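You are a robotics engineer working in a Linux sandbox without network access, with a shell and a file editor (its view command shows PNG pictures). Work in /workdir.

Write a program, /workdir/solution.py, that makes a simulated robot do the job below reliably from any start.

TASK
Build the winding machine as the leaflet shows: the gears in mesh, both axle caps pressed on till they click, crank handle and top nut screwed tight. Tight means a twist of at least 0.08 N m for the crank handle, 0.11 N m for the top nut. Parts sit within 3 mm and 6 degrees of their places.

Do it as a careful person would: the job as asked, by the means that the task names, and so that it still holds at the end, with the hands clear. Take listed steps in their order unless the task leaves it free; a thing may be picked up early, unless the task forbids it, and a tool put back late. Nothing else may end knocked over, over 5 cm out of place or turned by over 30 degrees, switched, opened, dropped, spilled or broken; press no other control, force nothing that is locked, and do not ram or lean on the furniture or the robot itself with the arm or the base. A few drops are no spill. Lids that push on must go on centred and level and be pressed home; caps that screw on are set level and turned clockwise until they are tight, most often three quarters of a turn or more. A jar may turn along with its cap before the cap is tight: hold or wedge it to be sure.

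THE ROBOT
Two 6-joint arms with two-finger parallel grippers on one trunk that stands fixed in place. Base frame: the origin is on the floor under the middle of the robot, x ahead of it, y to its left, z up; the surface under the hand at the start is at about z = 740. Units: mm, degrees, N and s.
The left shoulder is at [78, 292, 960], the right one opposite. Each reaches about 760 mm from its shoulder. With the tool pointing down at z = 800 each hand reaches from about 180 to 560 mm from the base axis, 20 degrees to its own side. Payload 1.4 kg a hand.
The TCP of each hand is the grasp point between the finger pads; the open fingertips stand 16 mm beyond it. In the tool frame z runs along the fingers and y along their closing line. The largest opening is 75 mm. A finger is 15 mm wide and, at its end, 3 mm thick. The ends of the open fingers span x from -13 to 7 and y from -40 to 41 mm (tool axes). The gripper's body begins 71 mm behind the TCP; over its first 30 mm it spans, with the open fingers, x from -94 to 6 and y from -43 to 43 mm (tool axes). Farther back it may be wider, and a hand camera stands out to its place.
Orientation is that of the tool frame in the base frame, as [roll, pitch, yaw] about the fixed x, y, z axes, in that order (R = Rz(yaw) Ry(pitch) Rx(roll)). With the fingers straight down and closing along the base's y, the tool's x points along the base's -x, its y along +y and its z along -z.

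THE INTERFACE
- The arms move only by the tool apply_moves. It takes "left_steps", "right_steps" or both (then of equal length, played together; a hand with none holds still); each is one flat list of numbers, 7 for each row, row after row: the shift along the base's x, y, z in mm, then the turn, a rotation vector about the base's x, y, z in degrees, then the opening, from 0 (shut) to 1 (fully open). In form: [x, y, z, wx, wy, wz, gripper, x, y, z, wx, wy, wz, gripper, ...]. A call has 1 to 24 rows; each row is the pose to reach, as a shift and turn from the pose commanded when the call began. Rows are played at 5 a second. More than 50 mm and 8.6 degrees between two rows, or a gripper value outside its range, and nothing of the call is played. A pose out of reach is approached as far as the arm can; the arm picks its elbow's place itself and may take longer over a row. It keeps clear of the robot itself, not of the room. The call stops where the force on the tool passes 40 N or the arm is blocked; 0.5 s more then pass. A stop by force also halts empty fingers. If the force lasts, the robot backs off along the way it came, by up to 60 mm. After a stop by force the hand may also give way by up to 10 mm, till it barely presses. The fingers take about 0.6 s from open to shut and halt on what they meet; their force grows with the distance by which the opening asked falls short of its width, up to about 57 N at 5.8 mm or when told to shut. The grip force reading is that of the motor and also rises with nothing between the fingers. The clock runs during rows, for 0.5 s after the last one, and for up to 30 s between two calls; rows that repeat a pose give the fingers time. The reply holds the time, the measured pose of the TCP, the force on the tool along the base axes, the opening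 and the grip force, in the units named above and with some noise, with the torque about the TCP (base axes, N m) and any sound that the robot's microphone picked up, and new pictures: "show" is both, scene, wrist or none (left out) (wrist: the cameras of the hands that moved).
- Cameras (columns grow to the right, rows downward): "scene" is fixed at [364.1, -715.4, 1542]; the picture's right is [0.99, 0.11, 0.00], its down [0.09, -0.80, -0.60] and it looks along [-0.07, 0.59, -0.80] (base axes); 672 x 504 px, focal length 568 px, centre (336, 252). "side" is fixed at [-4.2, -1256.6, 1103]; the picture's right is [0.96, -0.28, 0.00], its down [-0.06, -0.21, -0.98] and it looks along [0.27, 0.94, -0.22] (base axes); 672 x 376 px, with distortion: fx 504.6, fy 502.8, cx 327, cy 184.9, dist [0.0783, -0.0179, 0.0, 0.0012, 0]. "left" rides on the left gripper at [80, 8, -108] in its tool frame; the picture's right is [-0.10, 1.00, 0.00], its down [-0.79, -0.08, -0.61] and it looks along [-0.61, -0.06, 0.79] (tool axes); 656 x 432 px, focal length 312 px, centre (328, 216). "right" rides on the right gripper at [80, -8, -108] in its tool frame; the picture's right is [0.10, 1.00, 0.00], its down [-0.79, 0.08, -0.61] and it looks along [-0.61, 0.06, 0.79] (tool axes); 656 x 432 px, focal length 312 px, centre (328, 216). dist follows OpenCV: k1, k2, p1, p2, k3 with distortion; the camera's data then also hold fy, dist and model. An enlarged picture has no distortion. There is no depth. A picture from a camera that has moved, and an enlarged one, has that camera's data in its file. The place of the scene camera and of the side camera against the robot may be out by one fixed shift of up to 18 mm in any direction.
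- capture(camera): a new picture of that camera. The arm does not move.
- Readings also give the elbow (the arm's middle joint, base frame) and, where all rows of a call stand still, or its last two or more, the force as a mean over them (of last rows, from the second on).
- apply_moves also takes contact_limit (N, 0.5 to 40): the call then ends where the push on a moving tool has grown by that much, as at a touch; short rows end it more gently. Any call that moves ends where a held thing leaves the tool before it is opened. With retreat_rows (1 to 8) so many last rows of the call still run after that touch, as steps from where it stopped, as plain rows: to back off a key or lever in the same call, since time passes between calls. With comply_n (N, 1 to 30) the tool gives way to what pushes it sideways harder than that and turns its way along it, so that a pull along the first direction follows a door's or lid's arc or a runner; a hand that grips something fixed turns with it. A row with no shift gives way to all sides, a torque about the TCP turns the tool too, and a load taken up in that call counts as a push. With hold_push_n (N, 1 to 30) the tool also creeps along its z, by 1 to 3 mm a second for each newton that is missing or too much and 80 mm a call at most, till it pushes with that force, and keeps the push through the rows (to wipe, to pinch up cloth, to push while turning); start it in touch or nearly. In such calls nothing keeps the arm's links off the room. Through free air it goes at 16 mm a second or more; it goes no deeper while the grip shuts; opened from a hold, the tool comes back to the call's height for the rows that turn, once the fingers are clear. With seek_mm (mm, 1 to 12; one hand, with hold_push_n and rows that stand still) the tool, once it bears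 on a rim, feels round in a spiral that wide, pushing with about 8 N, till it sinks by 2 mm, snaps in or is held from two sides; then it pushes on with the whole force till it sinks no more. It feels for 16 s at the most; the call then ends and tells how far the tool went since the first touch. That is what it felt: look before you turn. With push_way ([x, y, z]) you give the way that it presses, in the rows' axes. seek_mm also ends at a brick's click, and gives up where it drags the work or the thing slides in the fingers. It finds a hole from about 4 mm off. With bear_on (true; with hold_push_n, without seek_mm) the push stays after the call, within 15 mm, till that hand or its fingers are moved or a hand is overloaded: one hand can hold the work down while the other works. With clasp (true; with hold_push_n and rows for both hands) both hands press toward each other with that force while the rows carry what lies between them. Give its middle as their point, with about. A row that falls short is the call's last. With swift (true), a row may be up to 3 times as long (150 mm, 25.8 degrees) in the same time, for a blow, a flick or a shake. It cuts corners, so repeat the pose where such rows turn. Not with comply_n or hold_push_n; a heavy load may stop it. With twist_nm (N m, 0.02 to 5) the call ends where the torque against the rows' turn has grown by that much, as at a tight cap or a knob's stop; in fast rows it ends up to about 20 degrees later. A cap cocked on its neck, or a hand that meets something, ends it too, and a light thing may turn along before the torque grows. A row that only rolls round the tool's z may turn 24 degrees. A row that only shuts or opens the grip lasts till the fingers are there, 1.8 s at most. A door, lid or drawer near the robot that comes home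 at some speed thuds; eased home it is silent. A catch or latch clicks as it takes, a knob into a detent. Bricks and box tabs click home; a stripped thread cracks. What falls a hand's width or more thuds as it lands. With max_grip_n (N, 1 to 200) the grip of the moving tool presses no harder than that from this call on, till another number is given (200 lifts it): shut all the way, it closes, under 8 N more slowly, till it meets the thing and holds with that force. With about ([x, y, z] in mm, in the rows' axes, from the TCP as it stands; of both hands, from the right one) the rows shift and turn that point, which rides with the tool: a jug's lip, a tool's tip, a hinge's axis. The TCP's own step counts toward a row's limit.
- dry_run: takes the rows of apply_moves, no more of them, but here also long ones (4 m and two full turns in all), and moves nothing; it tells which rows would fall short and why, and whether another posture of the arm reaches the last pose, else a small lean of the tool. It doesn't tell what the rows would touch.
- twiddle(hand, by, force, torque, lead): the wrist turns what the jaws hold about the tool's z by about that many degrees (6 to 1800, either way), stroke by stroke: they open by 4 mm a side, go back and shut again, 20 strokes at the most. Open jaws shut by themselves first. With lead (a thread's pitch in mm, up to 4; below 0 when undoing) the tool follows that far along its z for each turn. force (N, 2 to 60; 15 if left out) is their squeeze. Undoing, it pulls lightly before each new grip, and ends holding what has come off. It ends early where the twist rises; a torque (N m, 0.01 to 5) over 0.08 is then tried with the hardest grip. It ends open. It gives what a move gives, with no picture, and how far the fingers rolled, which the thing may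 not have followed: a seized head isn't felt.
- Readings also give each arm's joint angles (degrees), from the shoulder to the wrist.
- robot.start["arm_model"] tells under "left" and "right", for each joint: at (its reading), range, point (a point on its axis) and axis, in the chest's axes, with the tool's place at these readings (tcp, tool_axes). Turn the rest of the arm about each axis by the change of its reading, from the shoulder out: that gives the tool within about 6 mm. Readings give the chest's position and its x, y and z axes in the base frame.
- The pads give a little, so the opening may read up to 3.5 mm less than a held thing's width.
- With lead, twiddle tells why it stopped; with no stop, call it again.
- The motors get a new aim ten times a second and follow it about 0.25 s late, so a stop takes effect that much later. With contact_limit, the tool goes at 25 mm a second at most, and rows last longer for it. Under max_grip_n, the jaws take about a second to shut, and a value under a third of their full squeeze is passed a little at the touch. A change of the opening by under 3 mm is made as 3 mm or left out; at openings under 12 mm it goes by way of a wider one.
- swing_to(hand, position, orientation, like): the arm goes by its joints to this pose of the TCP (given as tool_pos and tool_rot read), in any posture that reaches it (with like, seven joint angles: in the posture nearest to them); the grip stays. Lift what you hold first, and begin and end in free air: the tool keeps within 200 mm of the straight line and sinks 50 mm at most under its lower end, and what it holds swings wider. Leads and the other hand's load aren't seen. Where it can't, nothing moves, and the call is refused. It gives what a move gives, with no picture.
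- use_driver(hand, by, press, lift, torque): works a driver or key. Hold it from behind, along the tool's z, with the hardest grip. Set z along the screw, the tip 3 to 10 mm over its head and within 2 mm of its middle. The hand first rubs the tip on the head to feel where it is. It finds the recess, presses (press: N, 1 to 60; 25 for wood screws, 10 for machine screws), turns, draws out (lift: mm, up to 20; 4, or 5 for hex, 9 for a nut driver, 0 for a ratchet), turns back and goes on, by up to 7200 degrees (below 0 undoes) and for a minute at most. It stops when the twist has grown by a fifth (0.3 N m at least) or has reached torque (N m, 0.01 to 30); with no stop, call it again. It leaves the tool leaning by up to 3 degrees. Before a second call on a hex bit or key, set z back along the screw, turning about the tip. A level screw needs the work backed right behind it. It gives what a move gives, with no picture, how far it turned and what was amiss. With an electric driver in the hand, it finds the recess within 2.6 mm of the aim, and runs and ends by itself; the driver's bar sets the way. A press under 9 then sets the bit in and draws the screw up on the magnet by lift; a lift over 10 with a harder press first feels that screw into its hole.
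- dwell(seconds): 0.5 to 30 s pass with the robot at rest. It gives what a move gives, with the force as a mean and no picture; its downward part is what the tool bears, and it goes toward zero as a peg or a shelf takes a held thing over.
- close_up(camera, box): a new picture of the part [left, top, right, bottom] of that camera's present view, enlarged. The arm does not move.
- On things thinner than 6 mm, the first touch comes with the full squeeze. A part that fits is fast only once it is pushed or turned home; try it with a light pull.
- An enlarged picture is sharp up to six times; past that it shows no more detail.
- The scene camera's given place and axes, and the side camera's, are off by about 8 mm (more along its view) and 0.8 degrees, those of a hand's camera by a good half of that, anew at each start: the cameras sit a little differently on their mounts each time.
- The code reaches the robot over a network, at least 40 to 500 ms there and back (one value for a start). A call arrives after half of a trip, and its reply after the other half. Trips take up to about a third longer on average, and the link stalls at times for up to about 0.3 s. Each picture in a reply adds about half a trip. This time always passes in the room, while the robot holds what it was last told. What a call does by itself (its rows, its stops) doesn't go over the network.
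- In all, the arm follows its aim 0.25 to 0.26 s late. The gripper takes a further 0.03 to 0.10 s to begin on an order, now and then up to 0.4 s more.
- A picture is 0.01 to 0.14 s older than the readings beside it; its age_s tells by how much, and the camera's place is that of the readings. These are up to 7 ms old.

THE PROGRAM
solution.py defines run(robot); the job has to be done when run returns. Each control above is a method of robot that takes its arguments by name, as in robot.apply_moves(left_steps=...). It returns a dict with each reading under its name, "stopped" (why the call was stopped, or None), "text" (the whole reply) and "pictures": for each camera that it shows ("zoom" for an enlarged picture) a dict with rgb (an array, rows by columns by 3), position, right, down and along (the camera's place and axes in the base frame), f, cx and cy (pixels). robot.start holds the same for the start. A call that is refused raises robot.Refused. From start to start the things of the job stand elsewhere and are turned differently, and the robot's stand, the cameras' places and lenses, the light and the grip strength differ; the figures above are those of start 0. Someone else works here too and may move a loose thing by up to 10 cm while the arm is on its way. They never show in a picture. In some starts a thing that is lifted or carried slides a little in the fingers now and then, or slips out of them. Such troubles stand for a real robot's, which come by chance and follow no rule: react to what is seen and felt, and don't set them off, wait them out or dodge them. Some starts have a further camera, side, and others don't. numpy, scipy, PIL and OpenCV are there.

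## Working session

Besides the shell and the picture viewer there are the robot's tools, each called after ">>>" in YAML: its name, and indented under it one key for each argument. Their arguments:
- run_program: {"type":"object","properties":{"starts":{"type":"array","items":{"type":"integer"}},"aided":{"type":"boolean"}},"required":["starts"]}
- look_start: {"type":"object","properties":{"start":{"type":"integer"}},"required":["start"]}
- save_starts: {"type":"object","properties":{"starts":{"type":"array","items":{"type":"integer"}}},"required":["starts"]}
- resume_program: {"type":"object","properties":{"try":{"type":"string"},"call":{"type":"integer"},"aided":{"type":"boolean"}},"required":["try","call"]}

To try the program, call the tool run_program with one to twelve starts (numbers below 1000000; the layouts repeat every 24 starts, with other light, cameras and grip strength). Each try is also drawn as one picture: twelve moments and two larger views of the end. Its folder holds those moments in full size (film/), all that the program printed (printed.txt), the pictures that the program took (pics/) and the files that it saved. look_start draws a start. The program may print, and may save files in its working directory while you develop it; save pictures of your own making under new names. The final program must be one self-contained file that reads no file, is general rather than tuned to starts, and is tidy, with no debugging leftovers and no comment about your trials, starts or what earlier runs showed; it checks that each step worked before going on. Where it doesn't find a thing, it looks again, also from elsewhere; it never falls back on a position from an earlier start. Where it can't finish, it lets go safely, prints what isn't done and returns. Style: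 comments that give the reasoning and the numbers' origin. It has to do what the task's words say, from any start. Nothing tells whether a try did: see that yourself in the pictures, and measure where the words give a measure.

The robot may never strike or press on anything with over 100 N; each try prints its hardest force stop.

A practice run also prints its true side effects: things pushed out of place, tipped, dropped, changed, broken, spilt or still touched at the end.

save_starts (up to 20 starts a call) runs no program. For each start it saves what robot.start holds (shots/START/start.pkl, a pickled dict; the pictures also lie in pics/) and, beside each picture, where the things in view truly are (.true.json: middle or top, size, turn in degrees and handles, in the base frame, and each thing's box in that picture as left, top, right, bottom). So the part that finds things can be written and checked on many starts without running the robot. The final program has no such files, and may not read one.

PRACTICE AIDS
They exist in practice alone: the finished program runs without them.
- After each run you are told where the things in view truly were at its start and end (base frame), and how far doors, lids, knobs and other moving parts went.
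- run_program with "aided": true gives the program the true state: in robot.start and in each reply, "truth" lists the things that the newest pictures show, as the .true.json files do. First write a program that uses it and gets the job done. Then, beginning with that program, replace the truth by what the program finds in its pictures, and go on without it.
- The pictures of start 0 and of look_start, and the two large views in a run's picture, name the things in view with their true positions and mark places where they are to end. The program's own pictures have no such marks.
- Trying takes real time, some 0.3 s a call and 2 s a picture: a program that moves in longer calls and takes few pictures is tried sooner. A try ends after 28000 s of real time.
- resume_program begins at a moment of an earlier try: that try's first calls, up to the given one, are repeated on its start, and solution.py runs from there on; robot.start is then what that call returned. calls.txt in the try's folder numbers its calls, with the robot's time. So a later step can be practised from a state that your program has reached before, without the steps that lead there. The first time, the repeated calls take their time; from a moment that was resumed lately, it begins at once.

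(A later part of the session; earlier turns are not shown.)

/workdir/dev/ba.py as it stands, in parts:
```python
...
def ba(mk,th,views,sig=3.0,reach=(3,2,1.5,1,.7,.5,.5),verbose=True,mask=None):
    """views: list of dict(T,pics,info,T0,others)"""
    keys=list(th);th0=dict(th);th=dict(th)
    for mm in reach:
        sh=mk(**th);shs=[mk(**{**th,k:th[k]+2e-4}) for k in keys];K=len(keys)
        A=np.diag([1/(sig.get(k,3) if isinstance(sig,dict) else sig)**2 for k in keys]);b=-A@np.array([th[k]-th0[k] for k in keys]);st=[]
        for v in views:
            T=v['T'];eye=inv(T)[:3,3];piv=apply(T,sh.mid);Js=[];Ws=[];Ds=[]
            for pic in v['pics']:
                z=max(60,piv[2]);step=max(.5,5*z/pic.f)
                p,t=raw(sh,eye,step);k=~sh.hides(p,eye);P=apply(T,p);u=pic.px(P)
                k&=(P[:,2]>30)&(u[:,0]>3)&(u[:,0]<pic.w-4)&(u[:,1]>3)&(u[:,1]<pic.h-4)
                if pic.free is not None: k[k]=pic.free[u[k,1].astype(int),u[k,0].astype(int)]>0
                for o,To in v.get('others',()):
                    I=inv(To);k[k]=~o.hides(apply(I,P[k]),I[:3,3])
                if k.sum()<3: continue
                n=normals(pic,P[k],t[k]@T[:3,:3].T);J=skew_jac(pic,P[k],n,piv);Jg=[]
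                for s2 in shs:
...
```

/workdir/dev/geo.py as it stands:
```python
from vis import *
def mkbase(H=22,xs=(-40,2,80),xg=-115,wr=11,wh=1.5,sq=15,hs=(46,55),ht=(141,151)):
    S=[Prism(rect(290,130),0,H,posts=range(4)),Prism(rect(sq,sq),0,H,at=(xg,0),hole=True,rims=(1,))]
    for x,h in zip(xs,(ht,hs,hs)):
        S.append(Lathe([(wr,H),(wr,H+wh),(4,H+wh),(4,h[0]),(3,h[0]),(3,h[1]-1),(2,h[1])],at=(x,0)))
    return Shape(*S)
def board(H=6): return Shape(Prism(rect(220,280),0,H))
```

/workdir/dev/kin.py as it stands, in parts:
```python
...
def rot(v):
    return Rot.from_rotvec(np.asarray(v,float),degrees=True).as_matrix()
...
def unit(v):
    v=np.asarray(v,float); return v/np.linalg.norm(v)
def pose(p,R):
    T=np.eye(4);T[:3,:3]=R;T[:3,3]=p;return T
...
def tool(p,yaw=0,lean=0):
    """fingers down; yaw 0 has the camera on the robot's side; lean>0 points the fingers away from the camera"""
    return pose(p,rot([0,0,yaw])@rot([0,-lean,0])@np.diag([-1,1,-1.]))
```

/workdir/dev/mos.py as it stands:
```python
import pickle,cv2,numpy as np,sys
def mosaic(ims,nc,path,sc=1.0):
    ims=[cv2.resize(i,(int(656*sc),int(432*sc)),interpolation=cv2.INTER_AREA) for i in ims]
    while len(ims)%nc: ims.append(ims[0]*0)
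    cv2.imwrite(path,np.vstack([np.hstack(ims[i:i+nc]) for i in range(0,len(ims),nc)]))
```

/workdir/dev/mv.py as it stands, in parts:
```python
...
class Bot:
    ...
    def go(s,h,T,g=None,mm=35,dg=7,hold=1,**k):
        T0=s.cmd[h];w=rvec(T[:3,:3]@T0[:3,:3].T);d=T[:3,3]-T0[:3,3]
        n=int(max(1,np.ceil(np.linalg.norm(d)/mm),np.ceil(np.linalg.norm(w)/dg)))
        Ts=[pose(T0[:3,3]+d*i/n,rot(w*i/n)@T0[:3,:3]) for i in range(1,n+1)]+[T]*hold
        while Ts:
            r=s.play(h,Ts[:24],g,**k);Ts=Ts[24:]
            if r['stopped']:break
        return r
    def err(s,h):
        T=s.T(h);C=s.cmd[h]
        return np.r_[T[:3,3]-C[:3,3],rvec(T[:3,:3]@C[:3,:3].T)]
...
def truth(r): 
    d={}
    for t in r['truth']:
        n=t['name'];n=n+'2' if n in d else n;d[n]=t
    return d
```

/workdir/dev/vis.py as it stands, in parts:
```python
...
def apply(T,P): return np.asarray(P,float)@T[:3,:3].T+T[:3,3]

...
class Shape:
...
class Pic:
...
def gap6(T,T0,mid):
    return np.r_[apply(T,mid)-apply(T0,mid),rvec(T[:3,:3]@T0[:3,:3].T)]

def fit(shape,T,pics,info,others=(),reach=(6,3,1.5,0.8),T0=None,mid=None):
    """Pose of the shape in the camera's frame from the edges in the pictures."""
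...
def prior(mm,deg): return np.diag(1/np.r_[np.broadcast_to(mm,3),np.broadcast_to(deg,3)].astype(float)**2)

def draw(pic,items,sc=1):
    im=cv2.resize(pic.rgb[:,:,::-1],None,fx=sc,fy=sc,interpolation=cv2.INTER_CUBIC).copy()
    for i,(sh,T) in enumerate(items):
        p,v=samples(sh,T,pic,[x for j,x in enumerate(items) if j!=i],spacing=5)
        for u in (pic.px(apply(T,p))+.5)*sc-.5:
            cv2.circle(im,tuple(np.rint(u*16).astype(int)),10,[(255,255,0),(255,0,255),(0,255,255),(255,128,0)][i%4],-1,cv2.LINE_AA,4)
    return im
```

```bash
cd /workdir; sed -i 's/                z=max(60,piv\[2\]);step=max(.5,5\*z\/pic.f)/                z=max(60,piv[2]);step=max(.5,5*z\/pic.f)\n                for s2 in [sh]+shs: s2.solids[0].gap=getattr(pic,"gap",75)/' dev/ba.py
cat >> dev/geo.py <<'E'
def X0(h):
    s=SIDE[h];r=unit([-.098*s,.995,0]);a=unit([-.609,-.06*s,.791]);d=unit(np.cross(a,r));r=np.cross(d,a)
    return pose([79.6,7.85*s,-108.5],np.array([r,d,a]).T)
class Wire:
    hole=False
    def __init__(s,pts,gap=75): s.p=np.array(pts,float);s.gap=gap
    def inside(s,P,m): return np.zeros(P.shape[:-1],bool)
    def edges(s,eye,step):
        out=[]
        for sg in (1,-1):
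            p=(s.p+[0,s.gap/2,0])*[1,sg,1]
            for a,b in zip(p[:-1],p[1:]):
                n=max(2,int(np.linalg.norm(b-a)/step));t=(np.arange(n)+.5)/n
                out.append((a+(b-a)*(.08+.84*t[:,None]),np.tile(unit(b-a),(n,1)),('w',0)))
        return out
E
cat > t.py <<'E'
import sys;sys.path.insert(0,'dev')
from ba import *
from mos import *
import json
from PIL import Image
def mk(ax,ay,bx,by,bz,cx,cy,cz,dx,dz,ex,ez,fx,fz,gx):
    return Shape(Wire([(ax,ay,-40),(bx,by,bz),(cx,cy,cz),(cx,0,cz),(dx,0,dz),(ex,0,ez),(fx,0,fz),(gx,0,-45)]))
th=dict(ax=5,ay=23,bx=4,by=8.3,bz=-5.2,cx=4.7,cy=2.5,cz=18,dx=2,dz=19,ex=-7,ez=17.5,fx=-26,fz=3,gx=-62)
F=mk(**th);V=[]
def load(f):
    d={k:np.array(v) if isinstance(v,list) else v for k,v in json.load(open(f+'.json')).items()};d['rgb']=np.array(Image.open(f+'.png'));return d
L=pickle.load(open('runs/008_start13/log.pkl','rb'))
for h in SIDE:
    pics=[]
    for l in L:
        if l['cam']==h and l['tag'].startswith('fing') and l['read'][h+'_finger_gap']>5:
            p=Pic(l['pic']);p.gap=l['read'][h+'_finger_gap'];pics.append(p)
    V.append(dict(pics=pics,h=h))
for s in range(20):
    d=pickle.load(open(f'shots/{s}/start.pkl','rb'))
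    for h in SIDE:
        p=Pic(d['pictures'][h]);p.gap=d[h+'_finger_gap'];V.append(dict(pics=[p],h=h))
F.mid=np.array([79.6,0,-108.5])
for v in V:
    v['T0']=inv(X0(v['h']));v['info']=prior(3,.5)
    v['T'],sc,_,_=fit(F,v['T0'],v['pics'][:1],v['info'],reach=(8,5,3,2,1))
mk0=mk
def mk(**k):
    s=mk0(**k);s.mid=np.array([79.6,0,-108.5]);return s
for i in range(3):
    th=ba(mk,th,V,sig=4,reach=(3,2,2,1.5,1,1,.7,.5,.5) if i==0 else (1,1,.7,.5,.5,.4,.3));F=mk(**th)
    for v in V: v['T'],v['sc'],_,_=fit(F,v['T0'],v['pics'][:1],v['info'],reach=(8,5,3,2,1,.5))
E=np.array([gap6(inv(v['T']),inv(v['T0']),np.zeros(3)) for v in V]);print(E[:8],E.mean(0),E.std(0),np.array([v['sc'] for v in V]))
ims=[]
for p in V[0]['pics'][1:4:2]+V[1]['pics'][1:4:2]:
    F.solids[0].gap=p.gap;ims.append(draw(p,[(F,V[0 if p in V[0]['pics'] else 1]['T'])]))
mosaic(ims,2,'v/a.png',1.3)
E
python3 t.py
```

```text
ax=6.42(0.47) ay=18.14(0.21) bx=5.34(0.47) by=7.29(0.05) bz=-11.53(0.49) cx=4.78(0.48) cy=2.78(0.04) cz=15.95(0.48) dx=1.36(2.96) dz=16.00(0.47) ex=-5.91(0.51) ez=15.89(0.48) fx=-16.82(0.65) fz=3.59(0.81) gx=-48.22(0.53)
ax=7.11(0.47) ay=17.58(0.21) bx=6.19(0.47) by=7.28(0.05) bz=-13.19(0.49) cx=5.71(0.48) cy=2.73(0.04) cz=14.26(0.47) dx=1.29(3.69) dz=14.29(0.47) ex=-5.01(0.51) ez=14.16(0.48) fx=-16.11(0.64) fz=1.77(0.79) gx=-46.31(0.53)
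ax=7.18(0.47) ay=17.53(0.21) bx=6.27(0.47) by=7.28(0.05) bz=-13.31(0.49) cx=5.78(0.48) cy=2.73(0.04) cz=14.13(0.47) dx=1.27(3.62) dz=14.17(0.47) ex=-4.94(0.51) ez=14.04(0.48) fx=-16.07(0.64) fz=1.60(0.79) gx=-46.15(0.53)
[[ 1.67 -1.54 -5.03  0.27 -0.06  0.33]
 [ 3.19 -3.81 -9.92  0.07 -0.55 -0.4 ]
 [-4.99  5.    3.58  0.21  0.27  0.11]
 [ 0.83  0.68 -2.84 -0.15  0.37 -0.23]
 [ 3.63 -0.67 -3.2   0.17 -0.23  0.21]
 [ 1.    4.17 -0.17 -0.35  0.03 -0.45]
 [ 0.2  -1.4   2.77  0.11 -0.03  0.24]
 [-2.68  1.96  1.54 -0.04 -0.36 -0.02]] [ 0.03 -0.35 -0.   -0.01 -0.02  0.02] [3.64 2.76 4.58 0.23 0.27 0.34] [0.94 0.89 0.89 0.91 0.95 0.91 0.96 0.94 0.93 0.93 0.9  0.88 0.93 0.88 0.9  0.91 0.93 0.88 0.95 0.92 0.92 0.89 0.96 0.93 0.96 0.9  0.93 0.93 0.93 0.89 0.93 0.91 0.83
 0.93 0.94 0.92 0.96 0.91 0.91 0.9  0.89 0.9 ]
```

View /workdir/v/a.png

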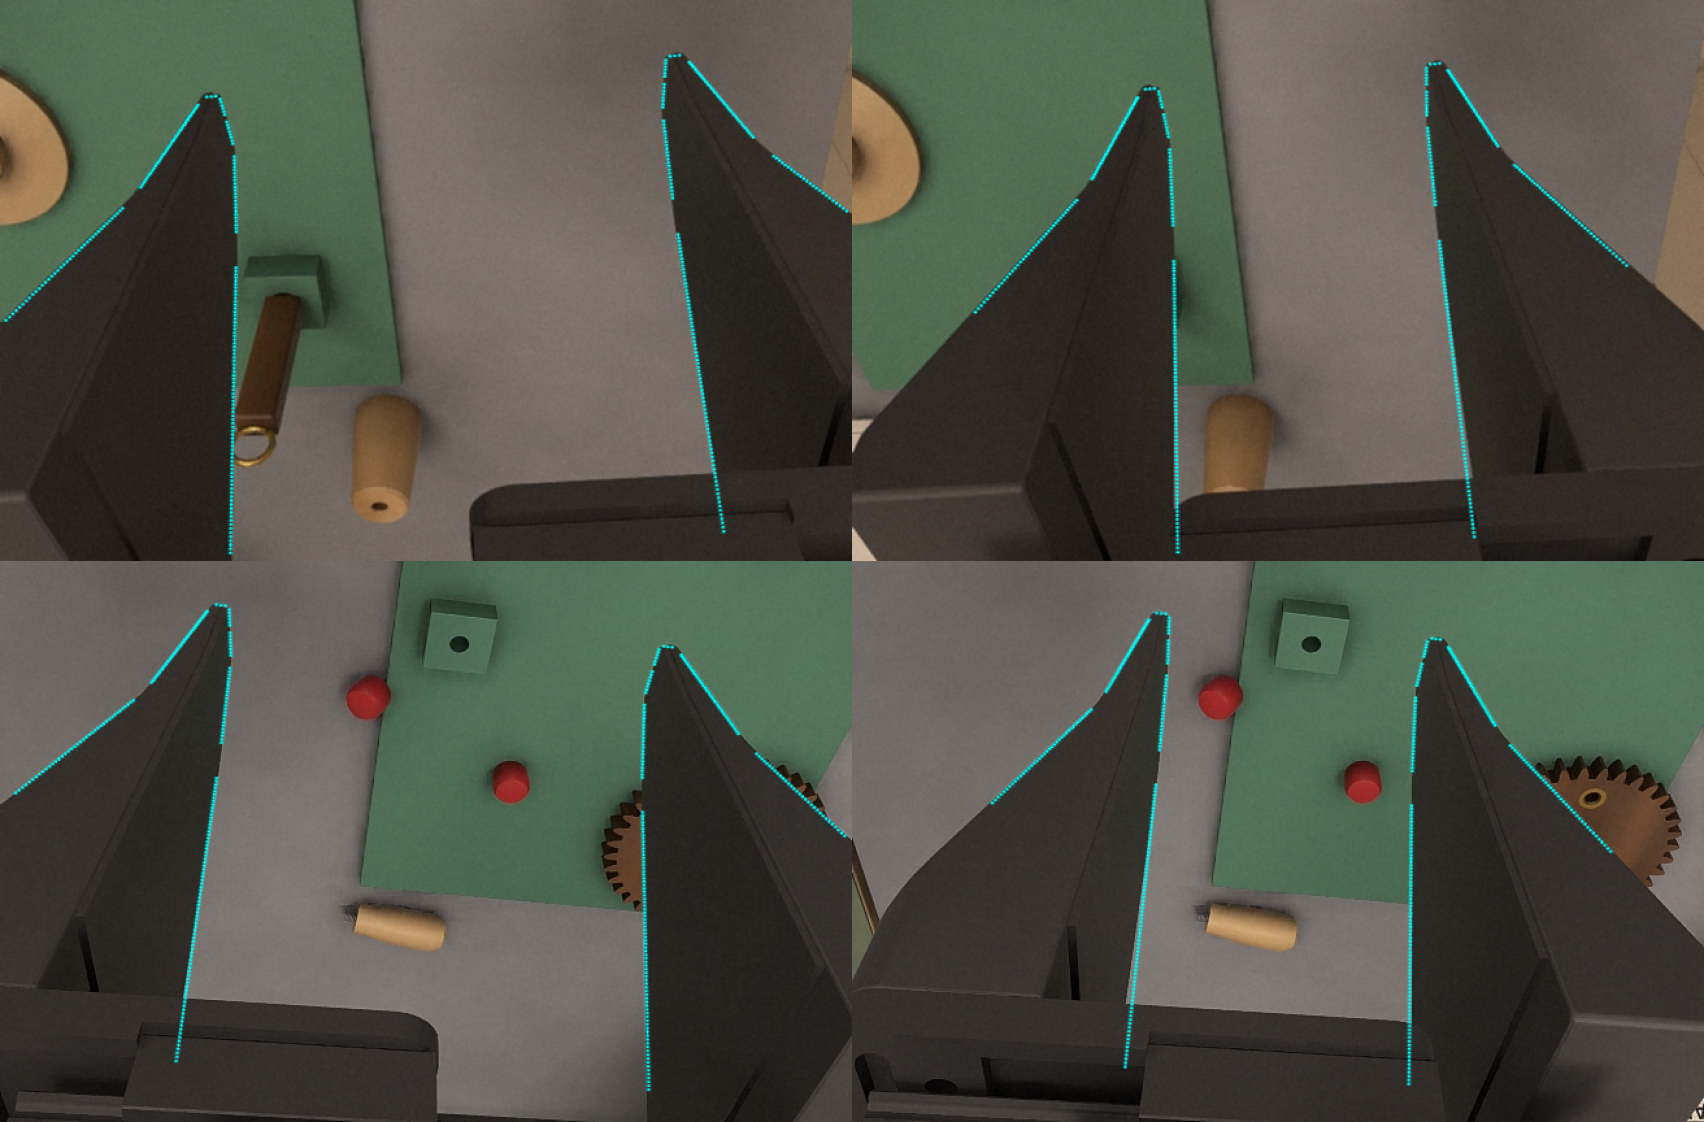

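```bash
cd /workdir; cat > dev/tr.py <<'E'
import json,numpy as np
def things(s):
    T={}
    for cam in ['scene','right','left','side']:
        for t in json.load(open(f'/workdir/shots/{s}/pics/000_{cam}.true.json'))['things']:
            T[(t['name'],tuple(t['centre']))]=t
    d={}
    for k,t in sorted(T.items()): d[k[0]+'2' if k[0] in d else k[0]]=t
    return d
E
cat > t.py <<'E'
import sys;sys.path.insert(0,'dev')
from ba import *
from tr import *
from mos import *
ims=[]
for s in range(20):
    t=things(s);b=t['machine base'];ex=rot([0,0,b['yaw']])[:2,0];c=np.array(b['centre'][:2])
    r=lambda p,h:int(np.linalg.norm(np.array(p[:2])-[60,300*SIDE[h]]))
    print(s,b['yaw'],'R tall/idl/large',[r(c+ex*x,'right') for x in(-46,-3.5,75)],'L tall/sock/large',[r(c+ex*x,'left') for x in(-46,-120,75)],'|',' '.join(f"{n.split()[-1 if 'gear' not in n else 0][:4]}{r(v['centre'],'left' if v['centre'][1]>50 else 'right')}" for n,v in t.items() if 'board' not in n and 'machine' not in n))
    if s in (0,1,5,10,13,17):
        d=pickle.load(open(f'shots/{s}/start.pkl','rb'));p=Pic(d['pictures']['scene'])
        for z in ([740] if s!=13 else [740]):
            X,Y=np.meshgrid(np.linspace(900,0,432),np.linspace(700,-667,656),indexing='ij')
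            u=p.px(apply(inv(p.T),np.dstack([X,Y,0*X+z]))).astype(np.float32)
            im=cv2.remap(p.rgb[:,:,::-1],u[...,0],u[...,1],cv2.INTER_LINEAR).copy()
            for x in range(100,900,100): cv2.putText(im,f'-{x}',(0,int((900-x)/900*432)+4),0,.4,(0,255,255))
            cv2.putText(im,str(s),(600,30),0,1,(0,255,255),2)
            ims.append(im)
mosaic(ims,3,'v/a.png')
E
python3 t.py
```

```text
0 141.0 R tall/idl/large [441, 432, 425] L tall/sock/large [496, 570, 375] | cap246 cap2452 hand351 idle224 larg413 spin220 nut446 core227 guid376 plat453
1 131.0 R tall/idl/large [542, 541, 548] L tall/sock/large [507, 578, 393] | cap348 cap2439 hand299 idle439 larg567 spin350 nut631 core400 guid520 plat481
2 -70.0 R tall/idl/large [513, 504, 496] L tall/sock/large [520, 461, 624] | cap303 cap2323 hand542 idle323 larg575 spin437 nut543 core279 guid455 plat465
3 -13.0 R tall/idl/large [355, 384, 445] L tall/sock/large [492, 438, 589] | cap310 cap2547 hand521 idle320 larg482 spin249 nut507 core505 guid418 plat439
4 10.0 R tall/idl/large [399, 437, 510] L tall/sock/large [490, 456, 563] | cap326 cap2551 hand303 idle251 larg458 spin571 nut264 core475 guid448 plat274
5 -7.0 R tall/idl/large [483, 502, 545] L tall/sock/large [312, 251, 422] | cap232 cap2345 hand225 idle162 larg398 spin256 nut239 core361 guid412 plat198
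6 62.0 R tall/idl/large [380, 412, 476] L tall/sock/large [593, 627, 553] | cap444 cap2568 hand378 idle258 larg471 spin325 nut373 core451 guid470 plat532
7 -99.0 R tall/idl/large [449, 423, 382] L tall/sock/large [528, 490, 605] | cap363 cap2501 hand330 idle318 larg480 spin288 nut393 core290 guid464 plat543
8 -9.0 R tall/idl/large [345, 378, 443] L tall/sock/large [502, 454, 593] | cap214 cap2522 hand211 idle279 larg416 spin447 nut225 core513 guid381 plat333
9 163.0 R tall/idl/large [429, 401, 356] L tall/sock/large [539, 605, 438] | cap359 cap2540 hand259 idle265 larg432 spin279 nut200 core307 guid426 plat275
10 -178.0 R tall/idl/large [542, 501, 428] L tall/sock/large [655, 713, 570] | cap375 cap2481 hand640 idle393 larg517 spin395 nut464 core474 guid584 plat663
11 -161.0 R tall/idl/large [444, 403, 330] L tall/sock/large [495, 533, 452] | cap207 cap2506 hand225 idle306 larg429 spin322 nut326 core241 guid407 plat374
12 -160.0 R tall/idl/large [616, 576, 503] L tall/sock/large [531, 586, 452] | cap301 cap2360 hand630 idle414 larg555 spin360 nut382 core511 guid526 plat497
13 -1.0 R tall/idl/large [371, 404, 468] L tall/sock/large [449, 406, 534] | cap362 cap2385 hand508 idle219 larg420 spin218 nut218 core517 guid402 plat326
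14 -30.0 R tall/idl/large [488, 501, 534] L tall/sock/large [437, 364, 557] | cap333 cap2347 hand571 idle266 larg556 spin275 nut349 core310 guid438 plat526
15 -2.0 R tall/idl/large [474, 507, 572] L tall/sock/large [489, 433, 590] | cap422 cap2568 hand463 idle337 larg517 spin465 nut479 core614 guid523 plat421
16 51.0 R tall/idl/large [348, 387, 460] L tall/sock/large [544, 568, 523] | cap540 cap2584 hand570 idle323 larg468 spin336 nut329 core272 guid476 plat391
17 -178.0 R tall/idl/large [379, 344, 285] L tall/sock/large [491, 539, 429] | cap190 cap2311 hand152 idle159 larg372 spin436 nut412 core356 guid366 plat218
18 -105.0 R tall/idl/large [497, 458, 390] L tall/sock/large [388, 369, 443] | cap234 cap2522 hand205 idle345 larg454 spin230 nut351 core348 guid412 plat440
19 -178.0 R tall/idl/large [477, 442, 381] L tall/sock/large [509, 566, 426] | cap324 cap2519 hand229 idle241 larg397 spin241 nut213 core268 guid398 plat378
```

View /workdir/v/a.png

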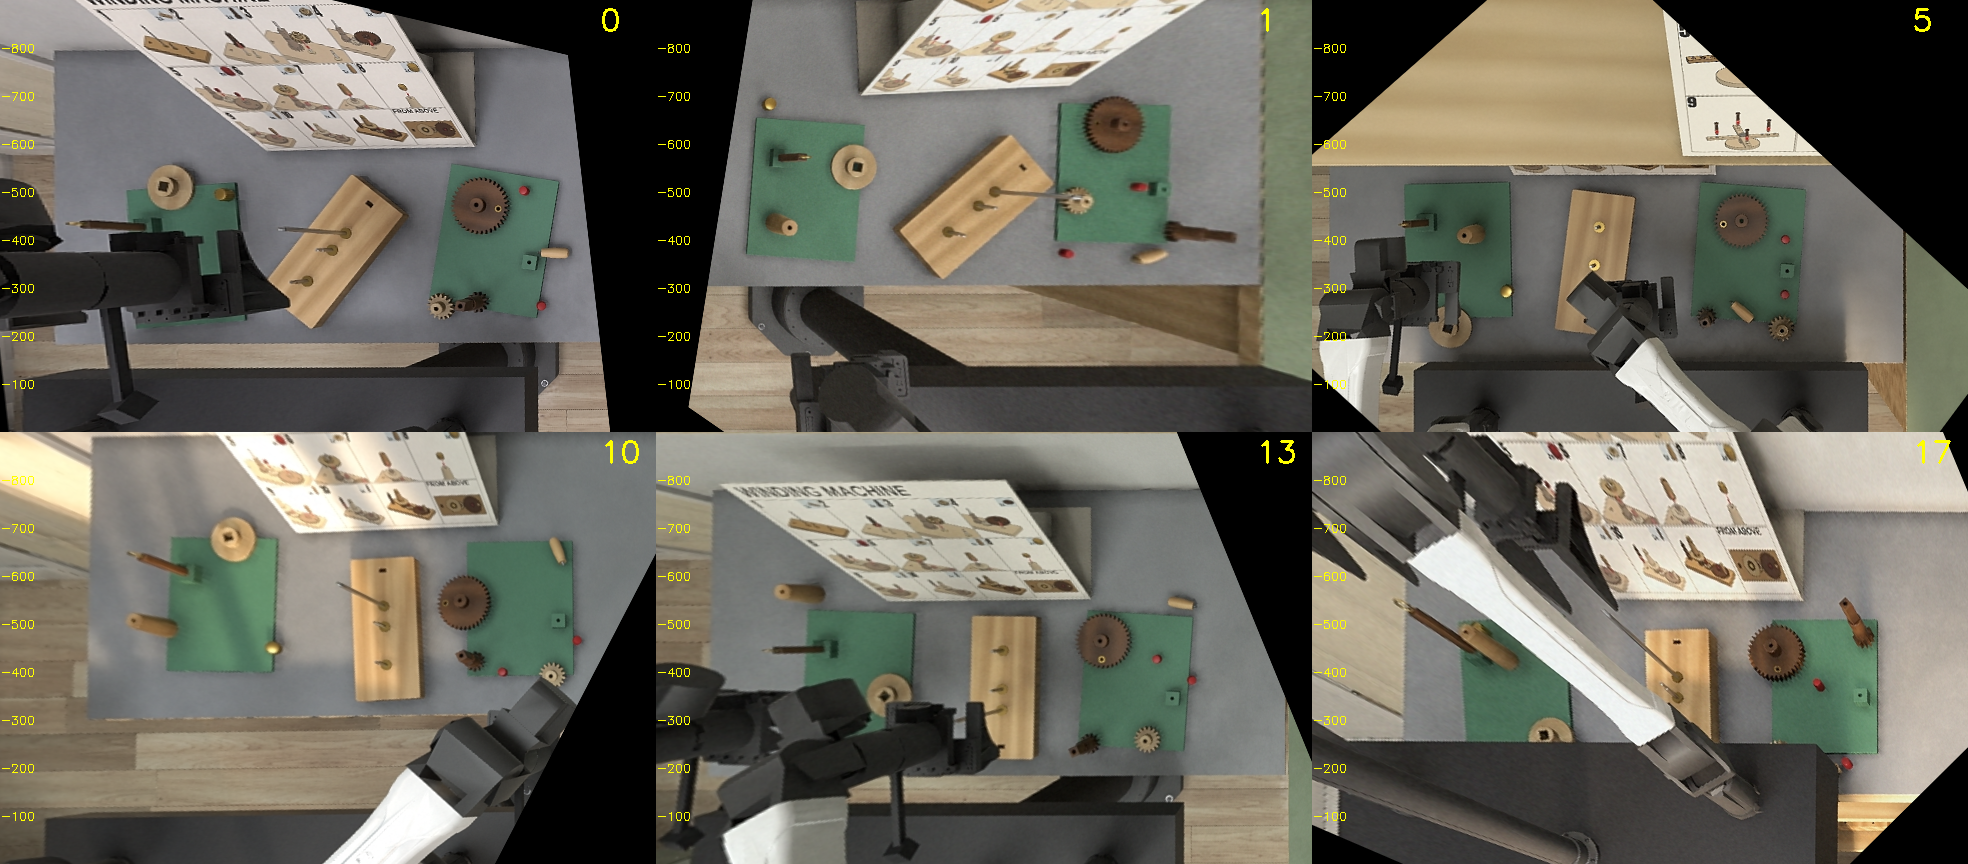

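```bash
cd /workdir; cat > solution.py <<'E'
import sys;sys.path.insert(0,'/workdir/dev')
from mv import *
def run(robot):
    b=Bot(robot);t=truth(robot.start)['machine base']
    ex=rot([0,0,t['yaw']])[:,0];c=np.array(t['centre'])-46*ex;h='left'
    b.go(h,tool([c[0]-20,c[1]+10,940],-24,25),hold=3)
    T=tool([c[0],c[1],860],-24,25);b.go(h,T,hold=3);T[:3,3]-=b.err(h)[:3];b.go(h,T,hold=3,show='wrist')
    def rep(n):
        r=robot.capture(camera='scene');tt=truth(r)['machine base'];print(n,b.T(h)[:3,3],b.err(h),b.last['left_force'],b.last['left_wrist_torque'],b.last['left_finger_gap'],b.last['left_grasp_force'],tt['centre'],tt['yaw'],tt['tilt'],tt['foot_top_z'])
    b.go(h,T,g=0,hold=5,show='wrist');rep('grip')
    for i in range(4):
        T=T.copy();T[0,3]-=20;b.go(h,T,mm=6,hold=2);rep('drag')
    for i in range(4):
        T=pose(T[:3,3],rot([0,0,12])@T[:3,:3]);b.go(h,T,dg=3,hold=2);rep('turn')
    for i in range(3):
        T=T.copy();T[2,3]+=15;b.go(h,T,mm=6,hold=3);rep('lift')
    T=T.copy();T[2,3]-=45;b.go(h,T,mm=4,hold=3);rep('down')
    b.go(h,T,g=.6,hold=3);print(b.last['text'])
    T=T.copy();T[2,3]+=80;b.go(h,T);rep('end')
E
```

```text
(no output)
```

>>> run_program:
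  starts: [12]
  aided: true

```text
start 12: the program ran to its end; ended at 38 s after 32 calls; force stops 0; side effects: none; picture: runs/010_start12/film.png
truly, at the start (base frame, mm): machine base middle [501.0, 66.0, 816.0], turned -160.0 degrees; large gear middle [601.0, -175.0, 757.0], turned -17.0 degrees; idler gear middle [465.0, -211.0, 757.0], turned 10.0 degrees; spindle gear middle [415.0, -363.0, 778.0], turned -28.0 degrees; yarn plate middle [557.0, 297.0, 754.0], turned -108.0 degrees; winding core middle [541.0, 474.0, 774.0], turned -15.0 degrees; yarn guide middle [578.0, 395.0, 801.0], turned -18.0 degrees; axle cap middle [398.0, -175.0, 753.0], turned -49.0 degrees; axle cap middle [360.0, -272.0, 747.0], turned 146.0 degrees; crank handle middle [690.0, -320.0, 749.0], turned 25.0 degrees; top nut middle [442.0, 273.0, 754.0], turned -175.0 degrees; machine parts board middle [503.0, 356.0, 751.0], turned -108.0 degrees; gear board middle [522.0, -236.0, 749.0], turned -88.0 degrees
truly, at the end (base frame, mm): machine base middle [436.0, 68.0, 816.0], turned -143.0 degrees; large gear middle [601.0, -175.0, 757.0], turned -17.0 degrees; idler gear middle [465.0, -211.0, 757.0], turned 10.0 degrees; spindle gear middle [415.0, -363.0, 778.0], turned -28.0 degrees; yarn plate middle [557.0, 297.0, 754.0], turned -108.0 degrees; winding core middle [541.0, 474.0, 774.0], turned -15.0 degrees; yarn guide middle [578.0, 395.0, 801.0], turned -18.0 degrees; axle cap middle [398.0, -175.0, 753.0], turned -49.0 degrees; axle cap middle [360.0, -272.0, 747.0], turned 146.0 degrees; crank handle middle [690.0, -320.0, 749.0], turned 25.0 degrees; top nut middle [442.0, 273.0, 754.0], turned -175.0 degrees; machine parts board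 middle [503.0, 356.0, 751.0], turned -108.0 degrees; machine leaflet middle [800.0, 62.0, 873.0], turned -90.0 degrees; gear board middle [522.0, -236.0, 749.0], turned -88.0 degrees
5 12.63 25.4  -1.55 -5.1   2.88] [10.6, 2.4, 3.4] [-0.66, 0.48, -0.09] 7.8 51.6 [482.0, 78.0, 818.0] -150.0 2 [740.0, 896.0]
drag [499.2  89.9 873.8] [35.55  8.73 25.9  -1.63 -5.5   2.92] [9.3, 1.9, 3.1] [-0.61, 0.25, -0.04] 7.6 52.6 [464.0, 72.0, 819.0] -147.0 3 [740.0, 897.0]
turn [494.3  94.7 871.6] [30.65 13.53 23.7  -0.87 -4.92  1.94] [4.8, 5.4, 2.2] [-0.65, 0.23, -0.19] 7.8 52.6 [460.0, 76.0, 817.0] -146.0 1 [740.0, 894.0]
turn [486.5  92.3 871.6] [22.85 11.13 23.7  -0.46 -4.71  1.52] [-0.9, 6.1, 0.9] [-0.41, -0.05, -0.17] 7.6 52.2 [452.0, 72.0, 817.0] -144.0 1 [740.0, 894.0]
turn [478.5  95.2 871.2] [14.85 14.03 23.3   0.12 -3.05  0.63] [-3.3, 8.7, 0.8] [-0.41, 0.01, -0.24] 7.6 51.7 [444.0, 73.0, 817.0] -141.0 1 [740.0, 893.0]
turn [477.4  95.6 870.9] [13.75 14.43 23.    0.28 -3.17  0.96] [-4.1, 7.7, 0.0] [-0.37, -0.03, -0.15] 7.6 52.5 [444.0, 73.0, 816.0] -141.0 1 [740.0, 892.0]
lift [470.6  92.2 872.8] [ 6.95 11.03  9.9   0.87 -1.47  1.19] [-4.9, 7.2, -4.1] [-0.13, -0.23, -0.01] 7.6 52.0 [436.0, 69.0, 818.0] -140.0 2 [740.0, 896.0]
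lift [461.6  90.1 879.1] [-2.05  8.93  1.2   1.45  0.75  0.66] [-6.1, 5.8, -6.5] [0.05, -0.28, 0.04] 7.6 52.4 [427.0, 68.0, 822.0] -139.0 4 [739.0, 905.0]
lift [460.4  90.3 888.9] [-3.25  9.13 -4.    1.75  1.43  0.6 ] [-5.1, 4.8, -6.6] [0.04, -0.25, -0.01] 7.6 52.4 [428.0, 70.0, 829.0] -140.0 6 [739.0, 920.0]
down [472.1  87.2 873.2] [ 8.45  6.03 25.3   0.46 -1.88  1.02] [2.1, 2.2, 1.1] [-0.25, 0.19, 0.0] 7.6 52.3 [437.0, 66.0, 818.0] -143.0 1 [740.0, 896.0]
time_s: 36.6
left_tool_pos: [470.0, 84.7, 872.3]
left_tool_rot: [-179.1, 26.0, -154.9]
left_force: [0.6, 0.5, 2.7]
left_mean force: [0.66, 0.28, 2.19]
left_wrist_torque: [0.05, 0.02, 0.03]
left_finger_gap: 44.6
left_grasp_force: 0.1
left_joint angles: [30.9, 36.3, 0.0, 81.3, 46.4, 110.8, 52.8]
left_elbow: [211.0, 209.0, 1173.1]
right_tool_pos: [289.9, -426.1, 1006.1]
right_tool_rot: [-179.2, -0.3, 179.2]
right_force: [-0.3, -0.6, 0.1]
right_mean force: [-0.05, 0.07, 0.09]
right_wrist_torque: [0.01, -0.04, -0.02]
right_finger_gap: 75.1
right_grasp_force: 0.0
right_joint angles: [-24.4, 6.6, 0.0, 91.7, 81.6, 90.9, -23.6]
right_elbow: [106.0, -321.0, 1221.9]
left joints allow a turn about the tool's z of: [180.0, -60.0]
chest position: [0.2, -0.2, 959.9]
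chest axes: [[1.0, 0.0, 0.0], [0.0, 1.0, 0.0], [0.0, 0.0, 1.0]]
end [467.   87.  926.5] [ 3.35  5.83 -1.4   0.96  0.97  0.69] [0.0, 1.0, -3.5] [-0.02, -0.07, 0.01] 44.6 0.0 [436.0, 68.0, 816.0] -143.0 0 [740.0, 891.0]
```

```bash
cd /workdir; head -16 runs/010*/printed.txt
```

```text
grip [544.   79.7 870.8] [ 0.35 -1.47 22.9  -1.07 -0.4  -0.79] [-4.3, 2.3, 2.3] [-0.26, -0.15, -0.04] 7.6 52.3 [502.0, 66.0, 816.0] -160.0 0 [740.0, 891.0]
drag [542.2  78.1 871.5] [18.55 -3.07 23.6  -2.25 -2.83 -0.75] [9.5, -2.2, 5.5] [-0.22, 0.49, -0.19] 7.6 52.2 [502.0, 66.0, 816.0] -160.0 0 [740.0, 891.0]
drag [536.4  82.7 871.5] [32.75  1.53 23.6  -2.77 -5.12  1.32] [11.2, -0.6, 2.2] [-0.54, 0.23, -0.1] 7.6 51.5 [498.0, 70.0, 816.0] -158.0 0 [740.0, 891.0]
drag [518.4  93.8 873.3] [34.75 12.63 25.4  -1.55 -5.1   2.88] [10.6, 2.4, 3.4] [-0.66, 0.48, -0.09] 7.8 51.6 [482.0, 78.0, 818.0] -150.0 2 [740.0, 896.0]
drag [499.2  89.9 873.8] [35.55  8.73 25.9  -1.63 -5.5   2.92] [9.3, 1.9, 3.1] [-0.61, 0.25, -0.04] 7.6 52.6 [464.0, 72.0, 819.0] -147.0 3 [740.0, 897.0]
turn [494.3  94.7 871.6] [30.65 13.53 23.7  -0.87 -4.92  1.94] [4.8, 5.4, 2.2] [-0.65, 0.23, -0.19] 7.8 52.6 [460.0, 76.0, 817.0] -146.0 1 [740.0, 894.0]
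turn [486.5  92.3 871.6] [22.85 11.13 23.7  -0.46 -4.71  1.52] [-0.9, 6.1, 0.9] [-0.41, -0.05, -0.17] 7.6 52.2 [452.0, 72.0, 817.0] -144.0 1 [740.0, 894.0]
turn [478.5  95.2 871.2] [14.85 14.03 23.3   0.12 -3.05  0.63] [-3.3, 8.7, 0.8] [-0.41, 0.01, -0.24] 7.6 51.7 [444.0, 73.0, 817.0] -141.0 1 [740.0, 893.0]
turn [477.4  95.6 870.9] [13.75 14.43 23.    0.28 -3.17  0.96] [-4.1, 7.7, 0.0] [-0.37, -0.03, -0.15] 7.6 52.5 [444.0, 73.0, 816.0] -141.0 1 [740.0, 892.0]
lift [470.6  92.2 872.8] [ 6.95 11.03  9.9   0.87 -1.47  1.19] [-4.9, 7.2, -4.1] [-0.13, -0.23, -0.01] 7.6 52.0 [436.0, 69.0, 818.0] -140.0 2 [740.0, 896.0]
lift [461.6  90.1 879.1] [-2.05  8.93  1.2   1.45  0.75  0.66] [-6.1, 5.8, -6.5] [0.05, -0.28, 0.04] 7.6 52.4 [427.0, 68.0, 822.0] -139.0 4 [739.0, 905.0]
lift [460.4  90.3 888.9] [-3.25  9.13 -4.    1.75  1.43  0.6 ] [-5.1, 4.8, -6.6] [0.04, -0.25, -0.01] 7.6 52.4 [428.0, 70.0, 829.0] -140.0 6 [739.0, 920.0]
down [472.1  87.2 873.2] [ 8.45  6.03 25.3   0.46 -1.88  1.02] [2.1, 2.2, 1.1] [-0.25, 0.19, 0.0] 7.6 52.3 [437.0, 66.0, 818.0] -143.0 1 [740.0, 896.0]
time_s: 36.6
left_tool_pos: [470.0, 84.7, 872.3]
left_tool_rot: [-179.1, 26.0, -154.9]
```

```bash
cd /workdir; ls; ls dev runs; wc -l dev/*.py; cat dev/kin.py
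```

```text
cal13.pkl
dev
kin0.py
pics
runs
shots
solution.py
start0
summ.py
t.py
v
dev:
__pycache__
ba.py
geo.py
kin.py
mos.py
mv.py
plot.py
tr.py
vis.py

runs:
002_start0
003_start11
004_start11
005_start11
006_start11
007_start11
008_start11
008_start13
009_start13
009_start8
010_start12
   52 dev/ba.py
   22 dev/geo.py
   52 dev/kin.py
    5 dev/mos.py
   58 dev/mv.py
   11 dev/plot.py
    9 dev/tr.py
  178 dev/vis.py
  387 total
import numpy as np
from scipy.spatial.transform import Rotation as Rot
SIDE={'left':1.0,'right':-1.0}
LO=np.array([-148,-88,2,-88,2,-118.]); HI=np.array([173,118,175,88,178,118.])
def rot(v):
    return Rot.from_rotvec(np.asarray(v,float),degrees=True).as_matrix()
def rvec(R):
    return Rot.from_matrix(R).as_rotvec(degrees=True)
def unit(v):
    v=np.asarray(v,float); return v/np.linalg.norm(v)
def pose(p,R):
    T=np.eye(4);T[:3,:3]=R;T[:3,3]=p;return T
def inv(T):
    return pose(-T[:3,:3].T@T[:3,3],T[:3,:3].T)
def chain(hand):
    s=SIDE[hand]
    P=np.array([[60,300*s,960],[80,300*s,960],[80,300*s,1224],[20,300*s,1469],[20,300*s,1543],[20,300*s,1543.]])
    A=np.array([[0,0,-s],[0,1,0],[0,1,0],[0,1,0],[-s,0,0],[0,1,0.]])
    T=pose([64,133.7*s,1543],np.array([[1,0,0],[0,0,s],[0,-s,0.]]).T)
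    return P,A,T
def fk(hand,q,full=False):
    P,A,T=chain(hand);M=np.eye(4);ps=[];ax=[]
    for p,a,x in zip(P,A,q):
        ps.append(M[:3,:3]@p+M[:3,3]);ax.append(M[:3,:3]@a)
        R=rot(a*x);M=M@pose(p-R@p,R)
    return (M@T,np.array(ps),np.array(ax)) if full else M@T
def ik(hand,T):
    s=SIDE[hand];x,z=T[:3,0],T[:3,2]
    W=T[:3,3]-44*x-166.3*z-[60,300*s,960]
    az=np.arctan2(W[1],W[0]);er=np.array([np.cos(az),np.sin(az),0]);n=np.array([-er[1],er[0],0])
    q5=np.degrees(np.arccos(np.clip(-s*(z@n),-1,1)))
    th=np.arctan2(z@er,z[2])%(2*np.pi)
    if th>1.75*np.pi: th-=2*np.pi
    r=W@er-20-74*np.sin(th);h=W[2]-74*np.cos(th)
    L1,L2=264,np.hypot(245,60)
    c=(r*r+h*h-L1*L1-L2*L2)/(2*L1*L2)
    if abs(c)>1: return None
    e=np.arccos(c)
    q1=np.arctan2(r,h)-np.arctan2(L2*np.sin(e),L1+L2*np.cos(e))
    q3=e+np.arctan2(60,245)
    q=np.array([-s*np.degrees(az),np.degrees(q1),np.degrees(q3),np.degrees(th-q1-q3),q5,0])
    x0=np.cos(th)*er-np.sin(th)*np.array([0,0,1.])
    q[5]=-s*np.degrees(np.arctan2(np.cross(x0,x)@z,x0@x))
    return q
def margin(hand,T):
    q=ik(hand,T)
    if q is None: return -99
    lo=LO.copy(); lo[2]=25
    return min((q-lo).min(),(HI-q).min())
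def tool(p,yaw=0,lean=0):
    """fingers down; yaw 0 has the camera on the robot's side; lean>0 points the fingers away from the camera"""
    return pose(p,rot([0,0,yaw])@rot([0,-lean,0])@np.diag([-1,1,-1.]))
```

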